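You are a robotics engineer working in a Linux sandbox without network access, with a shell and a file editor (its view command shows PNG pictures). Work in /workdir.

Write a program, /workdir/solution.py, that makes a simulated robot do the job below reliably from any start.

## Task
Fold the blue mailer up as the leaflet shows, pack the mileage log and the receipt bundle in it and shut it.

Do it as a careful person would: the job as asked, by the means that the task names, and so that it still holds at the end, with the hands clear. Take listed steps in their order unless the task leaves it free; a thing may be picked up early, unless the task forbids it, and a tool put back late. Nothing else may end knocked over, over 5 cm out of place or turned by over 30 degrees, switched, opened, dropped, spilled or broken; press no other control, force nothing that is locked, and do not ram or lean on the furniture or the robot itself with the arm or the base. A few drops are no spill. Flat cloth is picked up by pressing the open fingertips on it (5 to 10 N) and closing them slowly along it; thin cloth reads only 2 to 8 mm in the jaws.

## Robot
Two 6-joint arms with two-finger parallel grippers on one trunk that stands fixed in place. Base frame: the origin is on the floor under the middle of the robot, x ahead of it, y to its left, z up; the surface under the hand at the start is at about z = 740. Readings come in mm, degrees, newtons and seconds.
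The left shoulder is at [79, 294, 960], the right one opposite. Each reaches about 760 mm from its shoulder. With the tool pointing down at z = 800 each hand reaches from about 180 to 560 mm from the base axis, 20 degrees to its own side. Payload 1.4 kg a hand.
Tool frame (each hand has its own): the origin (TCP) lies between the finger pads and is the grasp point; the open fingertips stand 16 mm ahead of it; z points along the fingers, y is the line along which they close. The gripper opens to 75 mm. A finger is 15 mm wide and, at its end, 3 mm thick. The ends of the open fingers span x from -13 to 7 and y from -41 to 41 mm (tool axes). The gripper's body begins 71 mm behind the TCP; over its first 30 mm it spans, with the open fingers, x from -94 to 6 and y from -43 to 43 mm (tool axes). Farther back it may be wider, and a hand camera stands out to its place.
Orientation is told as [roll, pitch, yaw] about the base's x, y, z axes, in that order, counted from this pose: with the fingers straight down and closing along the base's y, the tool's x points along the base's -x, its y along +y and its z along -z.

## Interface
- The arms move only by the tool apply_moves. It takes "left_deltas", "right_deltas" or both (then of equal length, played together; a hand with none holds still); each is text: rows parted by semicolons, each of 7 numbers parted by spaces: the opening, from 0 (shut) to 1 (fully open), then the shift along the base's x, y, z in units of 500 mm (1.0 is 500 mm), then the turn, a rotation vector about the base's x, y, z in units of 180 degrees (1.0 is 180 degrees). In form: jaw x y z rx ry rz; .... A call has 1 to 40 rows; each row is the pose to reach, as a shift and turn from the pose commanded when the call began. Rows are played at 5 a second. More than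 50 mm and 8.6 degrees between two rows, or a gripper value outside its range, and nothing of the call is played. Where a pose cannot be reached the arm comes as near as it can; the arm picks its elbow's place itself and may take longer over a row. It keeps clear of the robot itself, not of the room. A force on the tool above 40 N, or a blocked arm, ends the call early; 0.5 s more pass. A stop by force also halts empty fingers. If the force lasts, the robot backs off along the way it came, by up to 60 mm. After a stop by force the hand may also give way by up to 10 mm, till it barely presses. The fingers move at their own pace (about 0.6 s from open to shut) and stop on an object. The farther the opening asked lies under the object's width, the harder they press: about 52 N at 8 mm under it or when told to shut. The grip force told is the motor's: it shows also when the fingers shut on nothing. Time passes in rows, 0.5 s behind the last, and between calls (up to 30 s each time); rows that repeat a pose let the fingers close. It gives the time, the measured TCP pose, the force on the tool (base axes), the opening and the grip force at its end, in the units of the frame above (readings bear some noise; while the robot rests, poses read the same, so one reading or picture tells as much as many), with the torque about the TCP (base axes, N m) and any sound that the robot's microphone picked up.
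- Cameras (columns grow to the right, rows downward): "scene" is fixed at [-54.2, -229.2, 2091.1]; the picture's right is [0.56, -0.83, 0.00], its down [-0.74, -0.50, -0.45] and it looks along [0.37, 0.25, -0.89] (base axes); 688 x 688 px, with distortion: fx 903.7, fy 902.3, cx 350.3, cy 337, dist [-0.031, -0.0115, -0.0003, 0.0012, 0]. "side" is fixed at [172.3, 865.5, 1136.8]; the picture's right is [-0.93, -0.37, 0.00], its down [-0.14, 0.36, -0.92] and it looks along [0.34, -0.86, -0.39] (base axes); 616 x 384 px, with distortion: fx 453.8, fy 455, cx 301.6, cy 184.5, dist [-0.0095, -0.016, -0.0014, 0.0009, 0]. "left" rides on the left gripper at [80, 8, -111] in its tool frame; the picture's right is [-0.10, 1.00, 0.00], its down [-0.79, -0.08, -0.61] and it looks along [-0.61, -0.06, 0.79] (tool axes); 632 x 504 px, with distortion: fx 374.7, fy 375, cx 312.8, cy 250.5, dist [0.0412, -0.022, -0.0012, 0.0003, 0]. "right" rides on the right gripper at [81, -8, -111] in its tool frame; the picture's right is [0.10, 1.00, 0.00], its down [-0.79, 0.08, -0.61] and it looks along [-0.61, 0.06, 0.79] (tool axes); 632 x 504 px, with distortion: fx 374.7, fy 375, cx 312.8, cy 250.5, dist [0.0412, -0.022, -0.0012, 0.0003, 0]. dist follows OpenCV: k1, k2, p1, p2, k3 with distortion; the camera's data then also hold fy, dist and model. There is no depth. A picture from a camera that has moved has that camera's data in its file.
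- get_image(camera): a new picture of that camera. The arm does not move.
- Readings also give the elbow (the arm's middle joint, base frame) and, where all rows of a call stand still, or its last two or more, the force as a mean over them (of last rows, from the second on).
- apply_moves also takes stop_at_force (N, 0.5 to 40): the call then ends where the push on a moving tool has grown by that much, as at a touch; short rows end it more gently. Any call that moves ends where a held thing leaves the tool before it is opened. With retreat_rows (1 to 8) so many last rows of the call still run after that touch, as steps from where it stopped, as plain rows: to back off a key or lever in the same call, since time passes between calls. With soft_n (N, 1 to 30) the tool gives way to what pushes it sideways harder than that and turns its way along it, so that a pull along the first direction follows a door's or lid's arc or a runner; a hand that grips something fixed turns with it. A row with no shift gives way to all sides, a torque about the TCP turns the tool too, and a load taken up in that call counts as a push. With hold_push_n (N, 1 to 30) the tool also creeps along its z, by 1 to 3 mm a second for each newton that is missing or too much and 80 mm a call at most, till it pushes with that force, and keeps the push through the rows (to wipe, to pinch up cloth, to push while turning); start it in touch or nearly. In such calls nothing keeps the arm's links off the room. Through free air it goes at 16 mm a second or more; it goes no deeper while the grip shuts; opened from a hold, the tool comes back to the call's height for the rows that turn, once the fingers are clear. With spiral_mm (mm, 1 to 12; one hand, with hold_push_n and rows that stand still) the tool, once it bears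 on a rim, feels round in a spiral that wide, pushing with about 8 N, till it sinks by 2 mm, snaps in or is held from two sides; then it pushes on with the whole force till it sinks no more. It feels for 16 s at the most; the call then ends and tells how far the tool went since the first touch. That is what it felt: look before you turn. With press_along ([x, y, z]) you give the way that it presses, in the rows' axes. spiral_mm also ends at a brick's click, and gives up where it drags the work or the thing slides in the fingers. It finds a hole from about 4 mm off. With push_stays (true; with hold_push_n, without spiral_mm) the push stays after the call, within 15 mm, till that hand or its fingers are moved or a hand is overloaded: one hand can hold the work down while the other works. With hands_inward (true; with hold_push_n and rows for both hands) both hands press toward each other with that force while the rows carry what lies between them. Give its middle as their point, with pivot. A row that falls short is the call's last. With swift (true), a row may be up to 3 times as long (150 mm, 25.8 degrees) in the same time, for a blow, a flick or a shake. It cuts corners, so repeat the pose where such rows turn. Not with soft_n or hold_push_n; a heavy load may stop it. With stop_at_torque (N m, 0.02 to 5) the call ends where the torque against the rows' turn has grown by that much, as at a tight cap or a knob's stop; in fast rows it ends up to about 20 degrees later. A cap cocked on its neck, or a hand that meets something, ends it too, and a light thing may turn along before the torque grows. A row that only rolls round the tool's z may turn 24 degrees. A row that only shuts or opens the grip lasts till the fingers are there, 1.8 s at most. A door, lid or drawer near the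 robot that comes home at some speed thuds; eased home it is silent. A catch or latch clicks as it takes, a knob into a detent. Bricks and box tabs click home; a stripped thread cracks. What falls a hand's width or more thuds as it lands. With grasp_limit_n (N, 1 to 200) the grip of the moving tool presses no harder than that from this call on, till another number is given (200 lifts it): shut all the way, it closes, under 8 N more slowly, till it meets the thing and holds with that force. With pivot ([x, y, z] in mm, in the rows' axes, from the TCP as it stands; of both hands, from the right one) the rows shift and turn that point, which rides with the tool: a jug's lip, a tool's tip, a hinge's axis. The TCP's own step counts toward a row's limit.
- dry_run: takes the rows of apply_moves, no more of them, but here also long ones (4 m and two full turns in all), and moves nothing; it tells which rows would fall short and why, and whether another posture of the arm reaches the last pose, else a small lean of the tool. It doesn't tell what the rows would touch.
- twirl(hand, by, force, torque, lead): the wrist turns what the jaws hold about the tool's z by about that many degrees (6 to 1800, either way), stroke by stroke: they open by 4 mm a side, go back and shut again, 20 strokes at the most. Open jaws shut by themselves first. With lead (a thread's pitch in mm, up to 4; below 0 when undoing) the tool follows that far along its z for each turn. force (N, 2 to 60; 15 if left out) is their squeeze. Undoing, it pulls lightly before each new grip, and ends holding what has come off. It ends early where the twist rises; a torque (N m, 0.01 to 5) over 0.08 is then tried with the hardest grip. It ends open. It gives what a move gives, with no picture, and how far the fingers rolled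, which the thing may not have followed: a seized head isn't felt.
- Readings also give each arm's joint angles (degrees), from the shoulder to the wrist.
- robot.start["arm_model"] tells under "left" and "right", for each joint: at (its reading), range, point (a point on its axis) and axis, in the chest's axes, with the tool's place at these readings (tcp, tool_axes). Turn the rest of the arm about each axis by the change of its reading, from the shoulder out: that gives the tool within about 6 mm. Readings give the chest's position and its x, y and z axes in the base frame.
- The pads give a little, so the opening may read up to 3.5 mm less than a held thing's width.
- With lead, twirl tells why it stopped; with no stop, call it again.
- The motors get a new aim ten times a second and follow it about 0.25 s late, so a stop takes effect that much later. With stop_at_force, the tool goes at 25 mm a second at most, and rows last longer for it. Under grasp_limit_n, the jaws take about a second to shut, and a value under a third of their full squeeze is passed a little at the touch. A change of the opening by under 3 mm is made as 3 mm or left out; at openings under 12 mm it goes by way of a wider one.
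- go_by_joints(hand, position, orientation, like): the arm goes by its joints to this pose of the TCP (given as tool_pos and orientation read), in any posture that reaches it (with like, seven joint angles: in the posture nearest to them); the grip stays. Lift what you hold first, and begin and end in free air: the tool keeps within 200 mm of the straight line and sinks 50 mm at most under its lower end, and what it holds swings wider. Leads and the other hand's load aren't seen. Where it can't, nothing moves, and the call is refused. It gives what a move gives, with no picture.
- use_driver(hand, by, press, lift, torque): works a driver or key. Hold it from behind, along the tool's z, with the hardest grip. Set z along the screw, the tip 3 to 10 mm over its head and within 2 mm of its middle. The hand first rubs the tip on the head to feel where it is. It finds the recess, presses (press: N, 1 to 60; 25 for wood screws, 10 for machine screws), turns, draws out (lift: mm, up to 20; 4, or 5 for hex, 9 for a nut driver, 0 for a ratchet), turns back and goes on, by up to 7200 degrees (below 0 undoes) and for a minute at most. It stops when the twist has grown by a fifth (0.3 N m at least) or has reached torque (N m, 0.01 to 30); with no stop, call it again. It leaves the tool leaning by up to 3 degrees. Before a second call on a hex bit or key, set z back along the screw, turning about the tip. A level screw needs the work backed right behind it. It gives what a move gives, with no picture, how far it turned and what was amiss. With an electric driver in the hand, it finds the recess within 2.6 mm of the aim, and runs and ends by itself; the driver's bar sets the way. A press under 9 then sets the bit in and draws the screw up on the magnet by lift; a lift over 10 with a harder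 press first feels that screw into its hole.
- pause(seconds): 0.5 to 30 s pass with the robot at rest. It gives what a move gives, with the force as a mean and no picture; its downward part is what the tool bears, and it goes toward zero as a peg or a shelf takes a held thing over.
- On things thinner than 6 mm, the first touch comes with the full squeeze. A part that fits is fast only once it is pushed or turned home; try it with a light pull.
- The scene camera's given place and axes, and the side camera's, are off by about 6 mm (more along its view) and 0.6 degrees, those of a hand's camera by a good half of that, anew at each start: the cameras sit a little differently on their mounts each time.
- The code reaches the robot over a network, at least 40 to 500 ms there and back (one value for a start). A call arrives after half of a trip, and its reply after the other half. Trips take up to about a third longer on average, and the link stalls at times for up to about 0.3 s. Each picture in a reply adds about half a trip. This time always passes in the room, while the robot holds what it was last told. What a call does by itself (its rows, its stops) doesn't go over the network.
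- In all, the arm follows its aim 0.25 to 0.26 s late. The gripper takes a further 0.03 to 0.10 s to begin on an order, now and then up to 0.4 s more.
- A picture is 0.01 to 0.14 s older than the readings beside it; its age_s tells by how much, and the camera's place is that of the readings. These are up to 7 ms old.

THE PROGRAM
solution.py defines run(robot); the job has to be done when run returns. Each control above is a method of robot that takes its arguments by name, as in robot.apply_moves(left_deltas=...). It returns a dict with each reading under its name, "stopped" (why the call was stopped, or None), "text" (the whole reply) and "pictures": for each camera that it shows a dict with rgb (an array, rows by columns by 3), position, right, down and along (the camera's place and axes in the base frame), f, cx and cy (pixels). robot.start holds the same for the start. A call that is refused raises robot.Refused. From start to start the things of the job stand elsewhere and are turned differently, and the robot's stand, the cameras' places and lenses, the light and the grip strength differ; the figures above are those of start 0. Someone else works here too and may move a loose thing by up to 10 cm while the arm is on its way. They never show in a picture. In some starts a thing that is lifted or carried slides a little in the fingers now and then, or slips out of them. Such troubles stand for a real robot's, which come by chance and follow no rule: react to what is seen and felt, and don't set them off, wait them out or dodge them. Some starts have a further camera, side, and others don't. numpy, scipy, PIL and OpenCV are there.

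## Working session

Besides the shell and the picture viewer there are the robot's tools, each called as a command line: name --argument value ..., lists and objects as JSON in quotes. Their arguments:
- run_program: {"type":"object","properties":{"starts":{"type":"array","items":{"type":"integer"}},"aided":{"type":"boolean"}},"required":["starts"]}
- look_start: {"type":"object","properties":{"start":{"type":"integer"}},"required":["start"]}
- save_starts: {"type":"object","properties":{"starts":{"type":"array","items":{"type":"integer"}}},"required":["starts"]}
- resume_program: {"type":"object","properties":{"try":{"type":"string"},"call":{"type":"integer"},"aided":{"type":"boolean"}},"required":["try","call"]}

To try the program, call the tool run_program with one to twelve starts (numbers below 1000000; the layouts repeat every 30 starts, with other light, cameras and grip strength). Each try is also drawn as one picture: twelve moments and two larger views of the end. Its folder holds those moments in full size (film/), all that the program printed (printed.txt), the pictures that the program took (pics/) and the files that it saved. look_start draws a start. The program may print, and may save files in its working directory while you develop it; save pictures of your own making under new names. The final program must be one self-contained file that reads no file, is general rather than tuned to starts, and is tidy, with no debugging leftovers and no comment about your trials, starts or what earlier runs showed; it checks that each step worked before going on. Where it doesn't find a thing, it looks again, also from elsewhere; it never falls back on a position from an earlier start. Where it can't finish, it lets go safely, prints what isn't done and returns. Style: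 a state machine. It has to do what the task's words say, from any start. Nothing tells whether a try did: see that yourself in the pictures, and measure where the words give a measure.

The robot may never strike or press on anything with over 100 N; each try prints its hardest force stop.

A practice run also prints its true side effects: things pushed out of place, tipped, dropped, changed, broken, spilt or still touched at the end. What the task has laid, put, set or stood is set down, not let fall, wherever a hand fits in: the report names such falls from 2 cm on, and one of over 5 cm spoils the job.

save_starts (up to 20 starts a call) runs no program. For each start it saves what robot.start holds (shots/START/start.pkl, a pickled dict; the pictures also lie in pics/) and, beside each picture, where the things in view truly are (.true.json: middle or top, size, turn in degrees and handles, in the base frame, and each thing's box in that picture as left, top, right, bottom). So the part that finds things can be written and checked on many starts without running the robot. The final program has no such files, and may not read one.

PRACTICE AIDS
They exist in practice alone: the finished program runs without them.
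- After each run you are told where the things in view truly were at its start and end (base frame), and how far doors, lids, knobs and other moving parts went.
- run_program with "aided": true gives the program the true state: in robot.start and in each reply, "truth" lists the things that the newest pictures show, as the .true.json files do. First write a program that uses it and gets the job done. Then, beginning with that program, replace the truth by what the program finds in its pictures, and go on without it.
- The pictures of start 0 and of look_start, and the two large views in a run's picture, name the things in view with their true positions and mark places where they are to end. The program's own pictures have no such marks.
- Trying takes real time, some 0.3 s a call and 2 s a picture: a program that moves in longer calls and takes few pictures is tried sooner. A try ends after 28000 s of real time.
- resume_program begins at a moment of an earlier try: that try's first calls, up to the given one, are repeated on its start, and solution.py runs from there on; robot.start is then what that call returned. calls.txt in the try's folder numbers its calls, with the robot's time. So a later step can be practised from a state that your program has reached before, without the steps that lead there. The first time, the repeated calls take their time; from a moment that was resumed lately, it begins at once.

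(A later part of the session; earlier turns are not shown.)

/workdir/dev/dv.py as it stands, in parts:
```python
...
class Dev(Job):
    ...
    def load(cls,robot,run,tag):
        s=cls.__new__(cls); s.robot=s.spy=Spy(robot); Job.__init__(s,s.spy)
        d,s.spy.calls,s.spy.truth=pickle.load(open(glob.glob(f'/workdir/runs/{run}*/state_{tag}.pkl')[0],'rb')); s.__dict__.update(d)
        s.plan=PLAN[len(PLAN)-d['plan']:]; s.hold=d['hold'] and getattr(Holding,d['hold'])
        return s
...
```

```bash
cd /workdir; sed -n 480,890p src/e_steps.py
```

```text
        self.move(step=15, left=[drawn_back(self.goal['left'], 60)])
        self.belief.expect('back wall', 89, 4)
        self.measure('left', 'back wall', 78)
        return self.belief.angle('back wall') > 81

    def roll_way(self, hand, outer, curl, width=None):
        """One fingertip curls the inner wall over while the other keeps the outer wall up."""
        s, top = SIDE[hand], min(92, max(curl / 2, curl - 12))
        poses = unfolded({hand + ' outer wall': outer, hand + ' wall top': top, hand + ' inner wall': curl - top})
        inner, wall = poses[hand + ' inner wall'], poses[hand + ' outer wall']
        upper = put(inner, [-16, s * (INNER_Y + 34), 0])
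        lower = put(wall, [-16, s * (OUTER_Y + np.interp(curl, [110, 180], [42, 22])), 0])
        across = lower - upper
        slope = min(45, max(0, math.degrees(math.atan2(-across[2], s * across[1]))))
        width = norm(across) if width is None else width
        way = self.at(upper, lean(slope, s * 90, 180) @ rot(EY * -27), width, pad(-s, width))
        push = np.interp(curl, [0, 25, 90, 150], [1.2, 3.5, 3.5, 2]) * (inner[:3, 2] * [0, curl < 90, 1])
        return pressing(way, self.belief.mailer()[:3, :3] @ push)

    def expect_strip(self, hand, angles, spread):
        for name, angle in zip(('outer wall', 'wall top', 'inner wall'), angles):
            self.belief.expect(f'{hand} {name}', angle, spread)

    def ease_front_wall(self):
        """A front wall that leans in at all stands in the way of the side's top."""
        mailer, way = self.belief.mailer(), self.goal['right']
        turn = mailer @ folded('front wall', 87 - self.belief.angle('front wall')) @ inv(mailer)
        self.move(hold=1, right=[way._replace(pose=turn @ way.pose)])
        self.belief.expect('front wall', 87, 1.5)

    def roll_strip(self, hand):
        """The strip is straight, or has sprung back from an earlier try. The outer wall has to be up before it is curled."""
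        outer, top, inner = (self.belief.angle(f'{hand} {name}') for name in ('outer wall', 'wall top', 'inner wall'))
        if top + inner < 25:
            start, outward = self.roll_way(hand, outer, top + inner, 30), self.belief.mailer()[:3, 1] * SIDE[hand]
            self.go(hand, shifted(start, 35 * outward + 25 * EZ))
            ways = [shifted(start, 20 * outward - 10 * EZ), start, self.roll_way(hand, 65, 10, 30), self.roll_way(hand, 88, 25, 45)]
        else:
            self.go(hand, drawn_back(self.roll_way(hand, outer, 70, 62), 40))
            self.look(hand)
            ways = [self.roll_way(hand, angle, 70, width) for angle, width in ((outer, 62), (70, 56), (90, None))]
        self.move(step=8, turn=4, hold=1, **{hand: ways + [self.roll_way(hand, 90, curl) for curl in (50, 75, 90, 105, 115)
                                                           if curl > top + inner - 35]})
        self.expect_strip(hand, (48, 52, 52), 8)
        self.wait(SETTING_TIME)
        self.move(step=8, turn=4, **{hand: [self.roll_way(hand, 90, curl) for curl in (135, 150)] + [self.astride(hand, 34, 24)]})
        if self.tip_on_mailer(hand)[2] > 44:
            raise Trouble('the fingers are not astride the wall')

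    def flatten_wall(self, hand):
        """Squeezed low and on the way up, the inner wall rises enough for its tab to slide over the base."""
        for _ in range(3):
            width = max(16, self.told[hand].width)
            self.move(step=6, hold=1, **{hand: [Way(self.goal[hand].pose, width), self.astride(hand, 18, width + 6)]})
            self.move(step=3, hold=2, **{hand: [self.astride(hand, 26, 14), self.astride(hand, 34, 6)]})
            if 7 < self.width(hand) < 11:
                return
        raise Trouble('the jaws do not flatten the wall')

    def seat_tab(self, hand):
        """The jaws stroke down the wall, closer each time, till the tab drops into its slot."""
        for widths in ((10, 9.3, 8.6), (9.6, 8.9, 8), (10.5, 9.2, 8.3)):
            self.flatten_wall(hand)
            for width in widths:
                if self.locked(hand):
                    return
                self.move(**{hand: [Way(self.goal[hand].pose, 14), self.astride(hand, 36, 14)]})
                self.move(hold=2, **{hand: [self.astride(hand, 36, width)]})
                self.move(step=3, hold=1, **{hand: [thrusting(self.astride(hand, height, width), 8) for height in (33, 16)]})
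            if self.locked(hand):
                return

    def locked(self, hand):
        return self.clicks > self.clicks_before.setdefault(hand, self.clicks)

    def press_wall_top(self, hand):
        s = SIDE[hand]
        self.grip(hand, 16)
        top = self.at([-24, s * 78, 58], lean(17, 180, 180 + s * 28), 0)
        self.move(**{hand: [self.astride(hand, 45, 26), self.astride(hand, 74, 26), raised(top, 16)]}, hold=2)
        self.move(step=6, hold=2, **{hand: [top, thrusting(top, 16)]})
        self.move(**{hand: [top, raised(top, 16)]})

    def lock_wall(self, hand):
        """Rolls the strip over the ears, till its tab clicks into the slot."""
        if not self.locked(hand):
            if hand == 'left':
                self.ease_front_wall()
            self.roll_strip(hand)
            self.seat_tab(hand)
            self.press_wall_top(hand)
        if self.locked(hand):
            self.expect_strip(hand, (90, 93, 87), 1)
            for name in (hand + ' front ear', hand + ' back ear', 'back wall'):
                self.belief.expect(name, 90, 1.5)
        return self.locked(hand)


# ---------------------------------------------------------------- packing

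ABOVE = np.array([-14.0, 0, 66])


def viewing(pose, end):
    """Up from an item and back toward the hand's camera, so that all of it shows."""
    return pose @ frame(p=[-28 * end, 0, 60])


class Packing(Folding):
    def in_mailer(self, level, end, off=(0, 0, 0)):
        """Where an item is let go: leaning to the front, so that the fingers stay clear of the lid."""
        return self.belief.mailer() @ frame(rot(EY * -12) @ rot(EZ * 90 * end), np.add([8, 0, CARD + level + 9], off))

    def slide(self, pose, toward):
        """Draws an item some way over the tray, with the shut fingers pressing on it."""
        above = put(pose, (THICK + 30) * EZ)
        ways = [Way(aim(above, [sin(tilt), 0, -cos(tilt)], x=-EX), 0) for tilt in (15, 30, 45, 0)]
        self.go_any('right', [way for way in ways if self.reaches('right', shifted(way, 35 * toward - 30 * EZ), 8)] + ways)
        start = raised(self.goal['right'], -30)
        end = shifted(start, 35 * toward)
        self.move(step=6, hold=1, right=[start, pressing(start, -6 * EZ)])
        self.move(step=4, hold=1, right=[pressing(end, 3 * toward - 6 * EZ)])
        self.move(step=8, right=[end, raised(end, 50)])
        self.park('right')

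    def make_room(self):
        """Slides the items apart if the second lies where a finger has to come down beside the first."""
        for rank in range(2):
            first, second = map(self.locate, ITEMS)
            if first is None or second is None:
                return
            points = put(inv(first) @ second, grid((-50, 50), (-25, 25), (0, 0), step=5))
            in_the_way = points[np.all(np.abs(points[:, :2]) < (25, 52), 1)]
            if not len(in_the_way):
                return
            away = np.sign(in_the_way[:, 1].mean()) * first[:3, 1]
            inward_first = sorted([(first, -away), (second, away)], key=lambda choice: choice[1] @ first[:3, 3])
            self.slide(*inward_first[rank])

    def plan_grip(self, pose, level):
        """A grip (the tool in the item's frame) with which the right hand reaches both the item and the mailer."""
        for cant, tilt, camera in itertools.product((0, 5, -5, 10, -10), (15, 5, 25, -5, 35), (0, 180)):
            grip = frame(rot(EX * cant) @ lean(tilt, camera, camera), [0, 0, 3 + abs(cant) / 3]) @ frame(p=-TIP)
            end = 1 if camera else -1
            poses = [pose, frame(p=70 * EZ) @ pose, viewing(pose, end), self.in_mailer(level, end), self.in_mailer(0, end, ABOVE)]
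            if all(self.reaches('right', Way(pose @ grip, 70), 8) for pose in poses):
                return grip, end
        self.slide(pose, -unit(pose[:3, 3] * [1, 1, 0]))
        raise Trouble('the item is out of reach')

    def see_item(self, camera, item, near, reach, least, yaws=range(0, 360, 4)):
        picture = self.picture(camera)
        pose, fit = find_item(picture, self.belief.camera(picture), item, near, reach, yaws)
        return pose if fit > least else None

    def seen_grip(self, item, grip):
        """The grip as the hand's camera shows it, for the item may have slid lengthwise. It hangs a little low."""
        assumed = self.tool('right') @ inv(grip)
        pose = self.see_item('right', item, assumed @ frame(p=-5 * EZ), 26, 0.22, (0, 180))
        return grip if pose is None else frame(p=-(inv(assumed) @ pose)[0, 3] * EX) @ grip

    def locate(self, item):
        for camera in self.viewpoints('right'):
            pose = self.see_item(camera, item, flat(430, -200, 0, TABLE + TRAY), 320, item.least)
            if pose is not None:
                return pose

    def pick(self, item, pose, level):
        """Returns the grip and which way round the item is to go in."""
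        for _ in range(5):
            if pose is None:
                raise Trouble(f'the {item.name} is nowhere to be seen')
            grip, end = self.plan_grip(pose, level)
            self.go('right', Way(viewing(pose, end) @ grip, FULL_WIDTH))
            aimed, pose = pose, self.see_item('right', item, pose, 110, item.least)
            if pose is None:
                pose = self.locate(item)
                continue
            if pose[:3, 0] @ aimed[:3, 0] < 0:
                pose = pose @ flat(0, 0, 180, 0)
            if max(apart(pose, aimed)) < 15:
                break
        else:
            raise Trouble(f'the {item.name} is not where it was seen')
        way = Way(pose @ grip)
        self.move(step=8, hold=1, right=[raised(way, 35), way])
        self.grip('right', item.breadth - 5)
        if self.reading['right_gripper_force'] < 8 or abs(self.width('right') - item.breadth) > 6:
            self.grip('right', FULL_WIDTH)
            self.move(right=[raised(way, 70)])
            raise Trouble(f'the fingers do not have the {item.name}')
        self.load = item, way
        grip = frame(p=(inv(pose) @ (self.tool('right') - way.pose))[:3, 3] * [1, 0, 1]) @ grip
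        self.move(step=12, right=[raised(way, 70)])
        return grip, end

    def lies_inside(self, item, level):
        return self.see_item('right', item, frame(p=(CARD + level) * EZ) @ self.belief.mailer(), 30, item.least_packed) is not None

    def pack(self, item, level):
        if not self.put_in:
            self.make_room()
        pose = self.locate(item)
        if item.name in self.put_in and (pose is None or apart(pose, self.belief.mailer())[0] < 45):
            return True
        grip, end = self.pick(item, pose, level)
        above = Way(self.in_mailer(0, end, ABOVE) @ grip)
        self.move(step=25, right=[Way(self.in_mailer(0, end, ABOVE - 200 * EY) @ grip)])
        self.look('scene')
        self.move(step=25, hold=1, right=[above])
        self.look('right')
        grip = self.seen_grip(item, grip)
        self.move(step=6, hold=1, right=[Way(self.in_mailer(0, end, ABOVE) @ grip), Way(self.in_mailer(level, end) @ grip)])
        self.load = None
        self.put_in.add(item.name)
        self.grip('right', item.breadth + 5)
        self.move(step=8, hold=1, right=[above])
        packed = self.lies_inside(item, level)
        self.park('right')
        return packed


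# ---------------------------------------------------------------- the lid

# How the hands are turned in the lid's frame, and for each flap the point of its crease about which they work.
FROM_TOP = aim([0, 0, 0], [-cos(35), sin(35), 0], x=-EY)[:3, :3]
SHUTTING = aim([0, 0, 0], [-cos(25), -sin(25), 0], x=EY)[:3, :3]
LID_FOLDS = {'tuck flap': (FROM_TOP, np.array([TUCK_X, -12, CARD / 2]), 32),
             **{hand + ' lid wing': (FROM_SIDE[hand], np.array([145, s * WING_Y, CARD / 2]), 33) for hand, s in SIDE.items()}}


class Shutting(Packing):
    def round_crease(self, name, angle, behind):
        """One fingertip on a flap of the lid at a fold angle, the other so far behind the lid."""
        R, spot, lever = LID_FOLDS[name]
        along, inward = fold_axes(name, angle)
        tip = spot + lever * along - CARD / 2 * inward
        width = max(tip[2] + behind, 6)
        return Way(self.lid() @ frame(R, tip - R @ pad(np.sign(R[2, 1]), width)), width)

    def fingertip(self, hand, name):
        """The pushing finger's tip from a flap's crease: along the flat flap and off it."""
        R, spot, _ = LID_FOLDS[name]
        tip = put(inv(self.lid()) @ self.tool(hand), pad(np.sign(R[2, 1]), self.width(hand))) - spot
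        return np.array([tip @ PANELS[name].out, tip[2]])

    def push_flap(self, hand, name, angle, behind, force):
        """The force lags the aim: ahead of the flap it would make the fingertip slide toward the crease."""
        way = self.round_crease(name, angle, behind)
        finger = pad(np.sign(LID_FOLDS[name][0][2, 1]), way.width)
        push = self.lid()[:3, :3] @ (force * fold_axes(name, angle - 15)[1] * [1, 1, behind > 0])
        bracing = self.goal[self.holder]
        reaction = (push * [-1, -1, 0], put(inv(bracing.pose) @ way.pose, finger))
        self.move(step=12, hold=1, **{hand: [way._replace(loads=[(push, finger)])],
                                      self.holder: [bracing._replace(loads=[*bracing.loads[:1], reaction])]})

    def push_round(self, hand, name, most):
        """Pushes a flap round, step by step as it follows. Returns the force that this takes."""
        self.go(hand, drawn_back(self.round_crease(name, -25, 0), 50))
        self.look(hand)
        self.push_flap(hand, name, -25, 0, 0)
        angle, lever, extra = 0, LID_FOLDS[name][2], 0
        for _ in range(16):
            target = min(angle + 22, most + 12)
            force = crease_moment(name, 90) / np.clip(lever, 26, 45) + extra
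            self.push_flap(hand, name, target, 14, force)
            angle, lever = heading(self.fingertip(hand, name)), norm(self.fingertip(hand, name))
            extra = np.clip(extra + (target - angle) / 22, -1.5, 2)
            self.belief.expect(name, 0.6 * angle, 8)
            if angle > most:
                return force
        raise Trouble(f'the {name} does not fold')

    def fold_wing(self, hand):
        """A wing has to stay square to the lid: it is squeezed toward the lid and springs back."""
        name = hand + ' lid wing'
        force = self.push_round(hand, name, 120)
        self.push_flap(hand, name, 138, 6, force)
        self.push_flap(hand, name, 150, 0, force)
        self.grip(hand, CARD - 0.47 * self.fingertip(hand, name)[0])
        self.wait(SETTING_TIME)
        self.push_flap(hand, name, 130, 5, force / 2)
        self.push_flap(hand, name, 85, 10, 0)
        self.move(step=10, **{hand: [drawn_back(self.goal[hand], 50)]})
        self.belief.expect(name, 91, 5)
        self.measure(hand, name, 72, 50, 10)
        return self.belief.angle(name) > 78

    def fold_tuck(self):
        """The tuck flap has to stay bent to be led in, and springy to keep the lid shut."""
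        self.push_round('right', 'tuck flap', 81)
        self.wait(SETTING_TIME)
        wide = self.round_crease('tuck flap', 80, -8)._replace(width=FULL_WIDTH)
        self.move(hold=2, left=[self.goal['left']._replace(loads=self.goal['left'].loads[:1])], right=[wide])
        self.move(step=10, right=[drawn_back(wide, 70)])
        self.belief.expect('tuck flap', 58, 8)
        self.measure('right', 'tuck flap', 42, 28, 10)
        return self.belief.angle('tuck flap') > 48

    def astride_tuck(self, lid, tuck, slant=20, behind=0, gap=0, extra=0):
        """With the lid this far shut: one fingertip on the tuck flap, the other on or behind the lid."""
        along, inward = fold_axes('tuck flap', tuck)
        tip = [TUCK_X, 20, CARD / 2] + 34 * along - (CARD / 2 + gap) * inward
        R, width = rot(EY * slant) @ SHUTTING, tip[2] / cos(slant) + behind
        pose = self.belief.mailer() @ unfolded({'back wall': 90, 'lid': lid})['lid']
        push = pose[:3, :3] @ (blend({0: (-3.5, 0, 0.3), 35: (-3.5, 0, 2), 55: (-1.8, 0, 2.3)}, lid) + extra * EZ)
        return Way(pose @ frame(R, tip - R @ pad(-1, width)), width, [] if gap else [(push, TIP)])

    def felt_lid(self):
        """How far lid and tuck flap are folded, by the fingertips that lie on them."""
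        rear, front = (self.tip_on_mailer('left', pad(finger, self.width('left'))) for finger in (1, -1))
        out = rear - [WALL_X, 0, CARD / 2 + WALL_H]
        lid = heading([out[2], -out[0]]) + math.degrees(CARD / 2 / norm(out[::2]))
        out = put(inv(unfolded({'back wall': 90, 'lid': lid})['lid']), front) - [TUCK_X, 0, CARD / 2]
        return lid, heading(out[::2]) + math.degrees(CARD / 2 / norm(out[::2]))

    def on_lid(self, lid, tilt, width, force):
        """The rear fingertip on the lid."""
        R = rot(EY * (lid - tilt)) @ SHUTTING
        pose = unfolded({'back wall': 90, 'lid': lid})['lid'] @ frame(R, [LID_X + 60, 20, 0] - R @ pad(1, width))
        return pressing(Way(self.belief.mailer() @ pose, width), -force * EZ)

    def fit_lid(self, pictures, guesses):
        """The mailer slides easily, so each guess at lid and tuck flap is tried at several places."""
        before, fits = self.belief, []
        for slide, guess in itertools.product((0, -14, 14, 36), guesses):
            self.belief, seen = before.copy(), np.zeros(2)
            self.belief.lay_mailer(7, 2, before.mailer() @ frame(p=slide * EX))
            for picture in pictures:
                for name, angle, spread in zip(('lid', 'tuck flap'), guess or self.felt_lid(), (5, 6)):
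                    self.belief.expect(name, angle, spread)
                seen += self.belief.fit(picture, 25)
            worth = Sighting(*seen).worth() + 2 * sum(map(self.belief.overlap, pictures)) - 4 * bool(slide)
            fits.append((worth, Sighting(*seen), self.belief))
        _, seen, self.belief = max(fits, key=lambda fit: fit[0])
        if seen.fails():
            self.belief = before
            raise Lost('the cameras do not show the lid where it should be')

    def watch_lid(self):
        """Returns the angles as seen. The belief is left with those that they would spring back to."""
        self.fit_lid([self.picture('right'), self.picture('scene')], [None])
        lid, tuck = self.belief.angle('lid'), self.belief.angle('tuck flap')
        self.belief.expect('lid', 0.6 * lid, 10)
        self.belief.expect('tuck flap', 72, 8)
        return lid, tuck

    def face_lid(self):
        """The right camera looks at the mailer from low down at its side, past the shut fingers."""
        self.go_any('right', [self.at([x, -220, 95], lean(tilt, toward, toward - 90), 0)
                              for x, tilt, toward in ((-25, 58, -90), (-70, 55, -102), (30, 45, -80), (-120, 45, -120))])

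    def view_lid(self):
        """How far the lid is shut."""
        self.face_lid()
        pictures = [self.picture('right'), self.picture('scene')]
        self.fit_lid(pictures, [(90, 88), (52, 55), (35, 70), (15, 70)])
        if self.belief.angle('lid') > 65:
            lid = find_lid(pictures[0], inv(self.belief.camera(pictures[0])) @ self.belief.mailer(), self.belief.angles())
            self.belief.expect('lid', lid, 3)
        return self.belief.angle('lid')

    def enter_tuck(self):
        """Turns the lid down with the tuck flap held just so far in that it passes the front wall."""
        self.face_lid()
        self.look('right')
        self.go('left', drawn_back(self.astride_tuck(self.belief.angle('lid'), self.belief.angle('tuck flap'), 8, 14), 35))
        self.look('left')
        lid, tuck = self.belief.angle('lid'), self.belief.angle('tuck flap')
        start, fold, extra = self.belief.mailer(), 122, -max(lid, 0) / 15
        self.move(step=8, left=[self.astride_tuck(lid, tuck, 8, 14, 4), self.astride_tuck(lid + 3, 85, 16, 10, extra=extra)])
        # Till the lid leans, it is turned by a push down on the flap: a pull would drag the mailer along.
        for target in (10, 19, 27, 34):
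            if lid < 20:
                self.move(step=6, turn=4, hold=1, left=[self.astride_tuck(target, 100, 20, 7)])
                lid, tuck = self.watch_lid()
        target = lid + 2
        for _ in range(14):
            self.move(step=6, turn=4, hold=1, left=[self.astride_tuck(target, fold, extra=extra)])
            lid, tuck = self.watch_lid()
            if lid > 64:
                return
            if lid > 52 and tuck < 100 or apart(self.belief.mailer(), start)[0] > 80:
                break
            fold += 0.8 * (np.clip(tuck, 119, 128) - tuck)
            extra = np.clip(extra + (target - lid + 2) / 20, -2, 2)
            if lid < 30 or tuck > 112:
                target = min(target + 9, lid + 14, 66)
        raise Trouble('the lid does not come down')

    def press_lid(self):
        self.move(step=6, turn=4, hold=1, left=[self.on_lid(68, 30, 42, 4), self.on_lid(70, 8, 56, 4)])
        self.move(step=5, turn=4, hold=2, left=[self.on_lid(80, 3, 56, 6), self.on_lid(90, 0, 56, 10)])
        self.wait(2 * SETTING_TIME)
        way = self.on_lid(90, 0, 56, 0)
        self.move(step=2, left=[way, raised(way, 16)])
        self.move(left=[raised(way, 60)])
        for name in ('lid', 'tuck flap'):
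            self.belief.expect(name, 90, 3)

    def shut_lid(self):
        """A lid that stays more than two thirds shut has its tuck flap inside, and needs only pressing."""
        if self.belief.angle('lid') < 8 or self.view_lid() < 62:
            self.enter_tuck()
        else:
            self.go('left', raised(self.on_lid(68, 30, 42, 0), 30))
        self.press_lid()
        self.park('left')
        shut = self.view_lid() > 82
        self.park('right')
        return shut
```

```bash
cd /workdir; r=$(ls -d runs/152_*66*); echo $r; awk '/CP pre_rbw/,/CP pre_rlock/' $r/log.txt | cut -c1-260
```

```text
runs/152_start66
CP pre_rbw call 110 t 288.8
  look 30 left 185/205 at [370.9 236.4 741.5] 4 tilt 0 fw=87 bw=91 lfe=90 lbe=88 low=41 rbe=-27 | TRUE box [368, 237, 741] 4 tilt 0 fw=88 bw=90 lfe=91 liw=1 rbe=-25 
[rbw] t=300 box [368, 237, 741] 4 tilt 0 fw=88 bw=90 lfe=91 liw=1 rbe=-25
CP pre_llock call 115 t 299.9
  flat left t=326.0 cmd=6.0 w=8.6 G=33.8 Fz=-6.5 tip=[-19.9  83.4  26.8] clicks=0
   >> 332.2 ['heard: click']
  seat left t=332.2 cmd=10.0 w=9.6 G=2.4 Fz=3.7 tip=[-5.1 81.  19. ] clicks=1
[llock] t=342 box [365, 237, 742] 3 tilt 0 fw=88 bw=89 lfe=89 lbe=89 low=90 lwt=95 liw=85 row=1
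  look 33 left 57/75 at [371.  236.4 741.5] 4 tilt 0 fw=86 bw=89 lfe=90 lbe=90 low=90 lwt=93 liw=87 rbe=-27 | TRUE box [365, 237, 742] 3 tilt 0 fw=88 bw=89 lfe=89 lbe=89 low=90 lwt=95 liw=85 row=1 
  look 34 scene 98/103 at [362.1 251.3 741.5] -23 tilt 0 fw=89 bw=89 lfe=90 lbe=90 low=90 lwt=93 liw=87 rbe=-23 | TRUE box [357, 254, 742] -21 tilt 0 fw=88 bw=89 lfe=89 lbe=89 low=90 lwt=93 liw=88 rbe=-25 
CP pre_rears call 144 t 372.2
  look 35 right 68/83 at [361.8 251.5 741.5] -22 tilt 0 fw=89 bw=89 lfe=90 lbe=90 low=90 lwt=93 liw=87 rbe=-24 | TRUE box [357, 254, 741] -21 tilt 0 fw=88 bw=89 lfe=90 lbe=90 low=90 lwt=93 liw=88 rbe=-25 
  look 36 right 73/82 at [361.6 251.4 741.5] -22 tilt 0 fw=89 bw=89 lfe=90 lbe=90 low=90 lwt=93 liw=87 rbe=90 | TRUE box [357, 254, 741] -21 tilt 0 fw=88 lfe=90 lbe=90 low=90 lwt=93 liw=88 rbe=93 
  look 37 right 60/75 at [361.6 251.5 741.5] -22 tilt 0 fw=88 bw=89 lfe=90 lbe=90 low=90 lwt=93 liw=87 rbe=90 | TRUE box [357, 254, 741] -21 tilt 0 fw=88 bw=89 lfe=90 lbe=90 low=90 lwt=93 liw=88 
  look 38 right 82/105 at [366.1 251.5 741.5] -22 tilt 0 fw=89 bw=88 lfe=90 lbe=90 low=89 lwt=93 liw=87 rfe=89 rbe=89 | TRUE box [359, 254, 741] -20 tilt 0 fw=89 lfe=90 lbe=90 low=90 lwt=93 liw=88 rfe=93 rbe=93 
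[rears] t=423 box [359, 254, 741] -20 tilt 0 fw=89 bw=89 lfe=90 lbe=90 low=90 lwt=93 liw=88 rfe=93 rbe=93
CP pre_rraise call 158 t 423.4
  look 40 scene 151/161 at [352.4 195.5 829.5] -7 tilt 19 fw=89 bw=88 lfe=90 lbe=90 low=89 lwt=93 liw=87 rfe=89 rbe=89 | TRUE box [351, 197, 826] -7 tilt 19 fw=89 bw=89 lfe=89 lbe=89 low=90 lwt=93 liw=88 rfe=93 rbe=93 
  look 41 right 82/112 at [371.5 206.  820.2] -8 tilt 19 fw=89 bw=88 lfe=90 lbe=90 low=89 lwt=93 liw=87 rfe=89 rbe=89 | TRUE box [351, 197, 826] -7 tilt 19 fw=89 bw=89 lfe=89 lbe=89 low=90 lwt=93 liw=88 
  look 42 right 132/157 at [356.2 142.6 741.5] 1 tilt 0 fw=88 bw=88 lfe=90 lbe=90 low=89 lwt=93 liw=87 rfe=89 rbe=89 row=33 | TRUE box [349, 141, 742] 2 tilt 0 fw=89 bw=89 l=-1 tf=1 lfe=90 lbe=90 low=90 lwt=74 liw=107 rfe=93 rlw=-1 | ERR lwt+19 liw-20
[rraise] t=456 box [349, 141, 742] 2 tilt 0 fw=89 bw=89 l=-1 tf=1 lfe=90 lbe=90 low=90 lwt=74 liw=107 rfe=93 rlw=-1
CP pre_rlock call 173 t 455.7
```

```bash
cd /workdir; cat dev/t4.py; ls runs/152_start66 | head -30; for r in runs/142_* runs/152_* runs/118_*; do echo $(basename $r) $(grep '^\[\(llock\|rraise\|rlock\|shut\)\]' $r/log.txt | grep -o '^\[[a-z]*\]\|[lr]wt=[0-9]*\|[lr]iw=[0-9]*' | tr '\n' ' '); done
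```

```text
import sys,re,glob
for pat in sys.argv[1:]:
  for d in sorted(glob.glob(f'/workdir/runs/{pat}*')):
    L=open(d+'/log.txt').read().split('\n'); o=''; x0=None
    for l in L:
        m=re.match(r'\[(tuck|lwing)\].*?( l=(-?\d+))? tf=(\d+)',l)
        if m and m[1]=='tuck': o+=f'free {m[4]} '
        m=re.match(r'\s+watch seen (-?\d+)/(-?\d+) true (-?\d+)/(-?\d+) \[.*?\] \[\s*(\d+)\.',l)
        if m:
            x0=x0 or int(m[5]); o+=f'{m[3]}/{m[4]}'+(f'({m[1]}/{m[2]})' if abs(int(m[1])-int(m[3]))>7 or abs(int(m[2])-int(m[4]))>12 else '')+(f'{int(m[5])-x0:+d}' if abs(int(m[5])-x0)>2 else '')+' '; x0=int(m[5])
        if l.startswith('!! shut'): o+='!! '
        m=re.match(r'\[shut\].* l=(\d+)',l)
        if m: o+='END '+m[1]
    print(d.split('/')[-1].replace('start',''),o)
calls.txt
film
film.png
log.txt
pics
printed.txt
snap_001_scene.pkl
snap_002_left.pkl
snap_003_left.pkl
snap_004_left.pkl
snap_005_right.pkl
snap_006_right.pkl
snap_007_right.pkl
snap_008_scene.pkl
snap_009_scene.pkl
snap_010_left.pkl
snap_011_left.pkl
snap_012_scene.pkl
snap_013_left.pkl
snap_014_scene.pkl
snap_015_scene.pkl
snap_016_scene.pkl
snap_017_left.pkl
snap_018_scene.pkl
snap_019_scene.pkl
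snap_020_scene.pkl
snap_021_left.pkl
snap_022_left.pkl
snap_023_left.pkl
snap_024_left.pkl
142_start33 [llock] lwt=95 liw=84 [rraise] lwt=92 liw=88 riw=1 [rlock] lwt=93 liw=87 rwt=95 riw=84 [shut] lwt=92 liw=87 rwt=95 riw=84
142_start35 [llock] lwt=95 liw=84 [rraise] lwt=90 liw=91 riw=1 [rlock] lwt=93 liw=87 rwt=94 riw=85 [shut] lwt=92 liw=87
142_start39 [llock] lwt=95 liw=84 [rraise] lwt=91 liw=89 riw=1 [rlock] lwt=93 liw=88 rwt=95 riw=84 [shut] lwt=92 liw=87
142_start45 [llock] lwt=95 liw=85 [rraise] lwt=92 liw=89 rwt=1 riw=1 [rlock] lwt=94 liw=86 rwt=95 riw=84 [shut] lwt=93 liw=86 rwt=95
142_start47 [llock] lwt=95 liw=84 [rraise] lwt=93 liw=88 rwt=1 riw=1 [rlock] lwt=94 liw=86 rwt=94 riw=85 [shut] lwt=93 liw=86
142_start48 [llock] lwt=95 liw=85 [rraise] lwt=92 liw=89 riw=1 [rlock] lwt=93 liw=88 rwt=95 riw=84 [shut] lwt=92 liw=88 rwt=95
142_start49 [llock] lwt=95 liw=85 [rraise] lwt=92 liw=89 rwt=1 riw=1 [rlock] lwt=93 liw=88 rwt=95 riw=84 [shut] lwt=92 liw=88 rwt=95
142_start50 [llock] lwt=94 liw=85 [rraise] lwt=89 liw=91 riw=1 [rlock] lwt=92 liw=89 rwt=95 riw=85 [shut] lwt=90 liw=89
142_start51 [llock] lwt=95 liw=84 [rraise] lwt=92 liw=88 rwt=1 riw=1 [rlock] lwt=93 liw=87 rwt=95 riw=84 [shut] lwt=92 liw=87 rwt=95
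142_start52 [llock] lwt=95 liw=84 [rraise] lwt=92 liw=89 riw=1 [rlock] lwt=94 liw=86 rwt=95 riw=85
142_start53 [llock] lwt=95 liw=85 [rraise] lwt=91 liw=90 rwt=1 riw=1 [rlock] lwt=93 liw=88 rwt=95 riw=84 [shut] lwt=91 liw=88 rwt=95
142_start54 [llock] lwt=95 liw=84 [rraise] lwt=91 liw=89 riw=1 [rlock] lwt=94 liw=87 rwt=95 riw=85 [shut] lwt=92 liw=87 rwt=94
152_start55 [llock] lwt=95 liw=85 [rraise] lwt=92 liw=88 riw=1 [rlock] lwt=95 liw=86 rwt=90 riw=89 [shut] lwt=93 liw=86 rwt=90
152_start56 [llock] lwt=95 liw=84 [rraise] lwt=92 liw=89 rwt=1 riw=1 [rlock] lwt=94 liw=87 rwt=95 riw=84 [shut] lwt=93 liw=87 rwt=95
152_start57 [llock] lwt=95 liw=84 [rraise] lwt=91 liw=90 rwt=1 riw=1 [rlock] lwt=92 liw=89 rwt=95 riw=85 [shut] lwt=91 liw=88 rwt=94
152_start58 [llock] lwt=95 liw=85 [rraise] lwt=91 liw=90 riw=1 [rlock] lwt=94 liw=87 rwt=95 riw=84 [shut] lwt=93 liw=86 rwt=95
152_start59 [llock] lwt=95 liw=84 [rraise] lwt=91 liw=90 riw=1 [rlock] lwt=94 liw=86 rwt=95 riw=84 [shut] lwt=93 liw=87 rwt=95
152_start60 [llock] lwt=95 liw=85 [rraise] lwt=91 liw=89 riw=1 [rlock] lwt=92 liw=88 rwt=95 riw=84 [shut] lwt=91 liw=89
152_start61 [llock] lwt=95 liw=84 [rraise] lwt=92 liw=88 riw=1 [rlock] lwt=94 liw=87 rwt=95 riw=84 [shut] lwt=92 liw=87 rwt=95 riw=85
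152_start62 [llock] lwt=94 liw=86 [rraise] lwt=90 liw=90 riw=1 [rlock] lwt=92 liw=88 rwt=95 riw=85
152_start63 [llock] lwt=95 liw=85 [rraise] lwt=91 liw=89 riw=1 [rlock] lwt=93 liw=87 rwt=95 riw=85 [shut] lwt=92 liw=87 rwt=94
152_start64
152_start65 [llock] lwt=95 liw=84 [rraise] lwt=92 liw=88 riw=1 [rlock] lwt=94 liw=87 rwt=95 riw=85
152_start66 [llock] lwt=95 liw=85 [rraise] lwt=74 liw=107 [rlock] lwt=74 liw=106 rwt=95 riw=84
118_start30
118_start31grep: runs/118_start30/log.txt: No such file or directory
grep: runs/118_start31/log.txt: No such file or directory
```

```bash
cd /workdir; cat src/b_mailer.py | sed -n 1,80p; python3 - <<'E'
import pickle,glob
for f in sorted(glob.glob('/workdir/runs/152_start66/snap_04[0-3]*.pkl')):
    d=pickle.load(open(f,'rb')); print(f,d['tag'])
    for k in ('left wall top','left inner wall'): print(d['truth'][k])
E
```

```text
# ---------------------------------------------------------------- mailer
# Its frame: origin under the middle of the base, x toward the lid, y to the left, z up.

CARD = 3.0
WALL_X, WALL_H = 46.5, 55.0
EAR_Y, OUTER_Y, TOP_Y, INNER_Y, STRIP_END = 79.9, 83.3, 138.3, 145.2, 198.0
LID_X, TUCK_X, WING_Y, SLOT_Y = 101.5, 191.0, 72.0, 76.3

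# hinge: a point of the crease; out: the way the panel runs from it; cuts: its cut edges, counterclockwise.
Panel = namedtuple('Panel', 'parent hinge out outline cuts')


def both_sides(half):
    return [(x, -y) for x, y in half[::-1] if y] + half


def build_panels():
    panels = {}

    def add(name, parent, hinge, out, cuts, sx=1, sy=1):
        cuts = [np.array(cut, float)[::sx * sy] * [sx, sy] for cut in cuts[::sx * sy]]
        panels[name] = Panel(parent, np.array([hinge[0] * sx, hinge[1] * sy, CARD / 2]),
                             np.array([out[0] * sx, out[1] * sy, 0.0]), np.vstack(cuts), cuts)

    def corners(*points):
        return [[p] for p in points]

    add('base', None, (0, 0), (1, 0),
        corners((WALL_X, -OUTER_Y), (WALL_X, OUTER_Y), (-WALL_X, OUTER_Y), (-WALL_X, -OUTER_Y)))
    rim = both_sides([(90.7, 0), (91.5, 4.2), (93.8, 7.8), (97.3, 10.1), (101.5, 11), (101.5, EAR_Y)])
    add('front wall', 'base', (WALL_X, 0), (1, 0), [[(WALL_X, -EAR_Y)], rim, [(WALL_X, EAR_Y)]], sx=-1)
    add('back wall', 'base', (WALL_X, 0), (1, 0),
        corners((WALL_X, -EAR_Y), (LID_X, -EAR_Y), (LID_X, EAR_Y), (WALL_X, EAR_Y)))
    add('lid', 'back wall', (LID_X, 0), (1, 0),
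        corners((LID_X, -WING_Y), (TUCK_X, -WING_Y), (TUCK_X, WING_Y), (LID_X, WING_Y)))
    add('tuck flap', 'lid', (TUCK_X, 0), (1, 0),
        [both_sides([(241, 43), (238.7, 53), (233.5, 60.5), (226, 65.4), (217, 67), (TUCK_X, 67)])])
    ear = [(99.3, EAR_Y), (98.6, 97), (84, 122), (54, 122), (50, 118), (50, EAR_Y)]
    wing = [(185.3, WING_Y), (170, 117.5), (143, 117.5), (135, 112.5), (128, 107.5), (121, 101.8), (115.5, 96.3),
            (111, 90.5), (107.8, 85.5), (105.6, 79), (104.8, WING_Y)]
    for hand, s in SIDE.items():
        add(hand + ' front ear', 'front wall', (0, EAR_Y), (0, 1), [ear], sx=-1, sy=s)
        add(hand + ' back ear', 'back wall', (0, EAR_Y), (0, 1), [ear], sy=s)
        add(hand + ' lid wing', 'lid', (0, WING_Y), (0, 1), [wing], sy=s)
        add(hand + ' outer wall', 'base', (0, OUTER_Y), (0, 1),
            [[(48, OUTER_Y), (48, TOP_Y)], [(-48, TOP_Y), (-48, OUTER_Y)]], sy=s)
        add(hand + ' wall top', hand + ' outer wall', (0, TOP_Y), (0, 1),
            [[(44, TOP_Y), (44, INNER_Y)], [(-44, INNER_Y), (-44, TOP_Y)]], sy=s)
        add(hand + ' inner wall', hand + ' wall top', (0, INNER_Y), (0, 1),
            [[(44, INNER_Y), (41, STRIP_END), (11, STRIP_END)], [(-11, STRIP_END), (-41, STRIP_END), (-44, INNER_Y)]],
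            sy=s)
    return panels


PANELS = build_panels()
NAMES = list(PANELS)
CREASES = NAMES[1:]


def lineage(name):
    return [] if name == 'base' else lineage(PANELS[name].parent) + [name]


def unfolded(angles):
    """Each panel's pose in the mailer's frame, given the fold angles by name."""
    poses = {'base': np.eye(4)}
    for name in CREASES:
        panel = PANELS[name]
        poses[name] = poses[panel.parent] @ about(panel.hinge, np.cross(panel.out, EZ) * angles.get(name, 0))
    return poses


def edge_samples():
    """Points along all edges of the flat blank's panels: panel number, place, outward direction, whether it is a cut."""
    slots = [np.array([(-11, -2.5), (-11, 2.5), (11, 2.5), (11, -2.5), (-11, -2.5)]) + [0, s * SLOT_Y] for s in (1, -1)]
    lines = [('base', slot, True) for slot in slots]
    for name in CREASES:
        panel = PANELS[name]
        lines += [(name, cut, True) for cut in panel.cuts]
/workdir/runs/152_start66/snap_040_scene.pkl 
{'name': 'blue mailer left wall top', 'centre': [363.0, 290.0, 853.0], 'moves': 'turns', 'axis': [0.99, -0.13, -0.01], 'pivot': [364.0, 293.0, 852.0], 'now': 92.8, 'shut_open': [90.0, 0.0]}
{'name': 'blue mailer left inner wall', 'centre': [362.0, 278.0, 828.0], 'handles': [[361.0, 272.0, 810.0]], 'moves': 'turns', 'axis': [0.99, -0.13, -0.01], 'pivot': [363.0, 286.0, 854.0], 'now': 87.8, 'shut_open': [90.0, 0.0]}
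/workdir/runs/152_start66/snap_041_right.pkl 
{'name': 'blue mailer left wall top', 'centre': [363.0, 290.0, 853.0], 'moves': 'turns', 'axis': [0.99, -0.12, -0.01], 'pivot': [364.0, 293.0, 852.0], 'now': 92.8, 'shut_open': [90.0, 0.0]}
{'name': 'blue mailer left inner wall', 'centre': [362.0, 278.0, 828.0], 'handles': [[361.0, 272.0, 810.0]], 'moves': 'turns', 'axis': [0.99, -0.12, -0.01], 'pivot': [363.0, 286.0, 854.0], 'now': 87.8, 'shut_open': [90.0, 0.0]}
/workdir/runs/152_start66/snap_042_right.pkl 
{'name': 'blue mailer left wall top', 'centre': [346.0, 220.0, 798.0], 'moves': 'turns', 'axis': [1.0, 0.03, 0.0], 'pivot': [346.0, 224.0, 797.0], 'now': 73.6, 'shut_open': [90.0, 0.0]}
{'name': 'blue mailer left inner wall', 'centre': [346.0, 218.0, 772.0], 'handles': [[346.0, 218.0, 752.0]], 'moves': 'turns', 'axis': [1.0, 0.03, 0.0], 'pivot': [346.0, 217.0, 798.0], 'now': 106.6, 'shut_open': [90.0, 0.0]}
/workdir/runs/152_start66/snap_043_scene.pkl rraise
{'name': 'blue mailer left wall top', 'centre': [346.0, 220.0, 798.0], 'moves': 'turns', 'axis': [1.0, 0.03, 0.0], 'pivot': [346.0, 224.0, 797.0], 'now': 73.6, 'shut_open': [90.0, 0.0]}
{'name': 'blue mailer left inner wall', 'centre': [346.0, 218.0, 772.0], 'handles': [[346.0, 218.0, 752.0]], 'moves': 'turns', 'axis': [1.0, 0.03, 0.0], 'pivot': [346.0, 217.0, 798.0], 'now': 106.6, 'shut_open': [90.0, 0.0]}
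```

```bash
cd /workdir; r=runs/152_start64; cut -c1-260 $r/log.txt | head -50; sed -n 20,40p $r/calls.txt | cut -c1-330
```

```text
CP search_bw call 21 t 43.7
  look 9 scene 90/94 at [266.   81.7 741.5] 30 tilt 0  | TRUE box [269, 81, 741] 28 tilt 0  
  look 10 left 69/69 at [265.6  81.8 741.5] 30 tilt 0  | TRUE box [269, 81, 741] 28 tilt 0  
   >> 66.8 ['stopped in row 1 (left hand): the force on the tool passed its limit at 40 N (the readings are from after the stop); the commanded pose is now the mea']
!! bw take_hold take_hold>hold_base>take_by_slot>move>move call 30 snap 11
[TROUBLE] t=67 box [266, 82, 743] 28 tilt 1 
CP trouble34 call 34 t 66.8
Trouble in trying to fold up the back wall: a move was cut short: stopped in row 1 (left hand): the force on the tool passed its limit at 40 N (the readings are from after the stop); the commanded pose is now the measured one
   >> 105.2 ['heard: thud']
!! bw search search>search>find_mailer call 53 snap 21
[TROUBLE] t=122 box [293, 290, 788] -31 tilt 14 bw=2 low=1 rfe=1 row=3 rwt=1 riw=1
CP trouble57 call 57 t 122.2
Trouble in trying to fold up the back wall: the mailer is nowhere to be seen
!! bw search search>search>find_mailer call 70 snap 31
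[TROUBLE] t=153 box [292, 290, 787] -31 tilt 14 bw=2 low=1 rfe=1 row=3 rwt=1 riw=1
CP trouble74 call 74 t 152.6
Trouble in trying to fold up the back wall: the mailer is nowhere to be seen
!! bw search search>search>find_mailer call 87 snap 41
[TROUBLE] t=183 box [292, 290, 787] -31 tilt 14 bw=2 low=1 rfe=1 row=3 rwt=1 riw=1
CP trouble91 call 91 t 182.6
Trouble in trying to fold up the back wall: the mailer is nowhere to be seen
!! bw search search>search>find_mailer call 104 snap 51
[TROUBLE] t=213 box [292, 289, 786] -31 tilt 14 bw=2 low=1 rfe=1 row=3 rwt=1 riw=1
CP trouble108 call 108 t 212.6
Trouble in trying to fold up the back wall: the mailer is nowhere to be seen
Not done: fold up the back wall, fold up the front wall, turn in the left ears, raise the left side, right the back wall, lock the left side, turn in the right ears, raise the right side, lock the right side, pack the mileage log, pack the receipt bundle, fold
20 43.7 s apply_moves
21 44.1 s get_image
22 53.2 s apply_moves
23 54.4 s apply_moves
24 57.9 s apply_moves
25 58.3 s get_image
26 58.9 s get_image
27 61.6 s apply_moves
28 64.3 s apply_moves
29 65.8 s apply_moves
30 66.8 s apply_moves
31 67.1 s get_image
32 67.7 s get_image
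33 68.2 s get_image
34 68.8 s get_image
35 75.0 s apply_moves
36 81.5 s apply_moves
37 84.0 s apply_moves
38 87.1 s apply_moves
39 88.2 s go_by_joints
40 97.1 s apply_moves
```

```bash
cd /workdir; python3 - <<'E'
import pickle,glob,numpy as np
np.set_printoptions(precision=1,suppress=True,linewidth=200)
for f in sorted(glob.glob('/workdir/runs/152_start64/snap_01[0-5]*.pkl')):
    d=pickle.load(open(f,'rb')); r=d['read']; print(f[-22:],d['tag'],r['t'],{k:v for k,v in r.items() if k.startswith('left')})
E
python3 dev/sheet.py -r 152_start64 -s 10 16 -n 3 -w 520; cat runs/152_start64/printed.txt | head; ls runs/152_start64/film
```

```text
rt64/snap_010_left.pkl  57.9 {'left_tool_pos': [238.3, 144.3, 785.1], 'left_orientation': [-3.8, 18.6, 27.4], 'left_ft_force': [0.0, -0.3, 1.0], 'left_torque': [0.0, 0.02, 0.0], 'left_width': 0.0, 'left_gripper_force': 42.4, 'left_joint angles': [21.7, 25.2, 0.0, 130.2, 34.2, 73.5, 48.4], 'left_elbow': [183.0, 251.0, 1199.1], "left joints allow a turn about the tool's z of": [180.0, -70.0]}
t64/snap_011_scene.pkl TROUBLE 66.8 {'left_tool_pos': [229.8, 146.1, 759.5], 'left_orientation': [-3.4, 19.2, 26.9], 'left_ft_force': [0.0, 0.7, 0.3], 'left_torque': [-0.04, 0.09, 0.01], 'left_width': 0.0, 'left_gripper_force': 0.0, 'left_joint angles': [22.0, 29.8, 0.0, 132.1, 28.4, 73.3, 47.9], 'left_elbow': [200.0, 242.9, 1189.0], "left joints allow a turn about the tool's z of": [160.0, -70.0]}
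rt64/snap_012_left.pkl TROUBLE 66.8 {'left_tool_pos': [229.8, 146.1, 759.5], 'left_orientation': [-3.4, 19.2, 26.9], 'left_ft_force': [0.0, 0.7, 0.3], 'left_torque': [-0.04, 0.09, 0.01], 'left_width': 0.0, 'left_gripper_force': 0.0, 'left_joint angles': [22.0, 29.8, 0.0, 132.1, 28.4, 73.3, 47.9], 'left_elbow': [200.0, 242.9, 1189.0], "left joints allow a turn about the tool's z of": [160.0, -70.0]}
t64/snap_013_right.pkl TROUBLE 66.8 {'left_tool_pos': [229.8, 146.1, 759.5], 'left_orientation': [-3.4, 19.2, 26.9], 'left_ft_force': [0.0, 0.7, 0.3], 'left_torque': [-0.04, 0.09, 0.01], 'left_width': 0.0, 'left_gripper_force': 0.0, 'left_joint angles': [22.0, 29.8, 0.0, 132.1, 28.4, 73.3, 47.9], 'left_elbow': [200.0, 242.9, 1189.0], "left joints allow a turn about the tool's z of": [160.0, -70.0]}
rt64/snap_014_side.pkl TROUBLE 66.8 {'left_tool_pos': [229.8, 146.1, 759.5], 'left_orientation': [-3.4, 19.2, 26.9], 'left_ft_force': [0.0, 0.7, 0.3], 'left_torque': [-0.04, 0.09, 0.01], 'left_width': 0.0, 'left_gripper_force': 0.0, 'left_joint angles': [22.0, 29.8, 0.0, 132.1, 28.4, 73.3, 47.9], 'left_elbow': [200.0, 242.9, 1189.0], "left joints allow a turn about the tool's z of": [160.0, -70.0]}
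t64/snap_015_scene.pkl  99.5 {'left_tool_pos': [275.8, 434.4, 946.9], 'left_orientation': [-1.8, -2.2, 28.0], 'left_ft_force': [0.6, 0.4, -0.8], 'left_torque': [0.03, -0.02, 0.0], 'left_width': 0.0, 'left_gripper_force': 0.1, 'left_joint angles': [-32.4, 4.3, 0.0, 107.4, 66.3, 88.0, -4.4], 'left_elbow': [93.0, 320.9, 1222.8]}
/workdir/runs/152_start64
00_0s.png
01_20s.png
02_44s.png
03_58s.png
04_75s.png
05_97s.png
06_105s.png
07_124s.png
08_149s.png
09_169s.png
10_191s.png
11_221s.png
```

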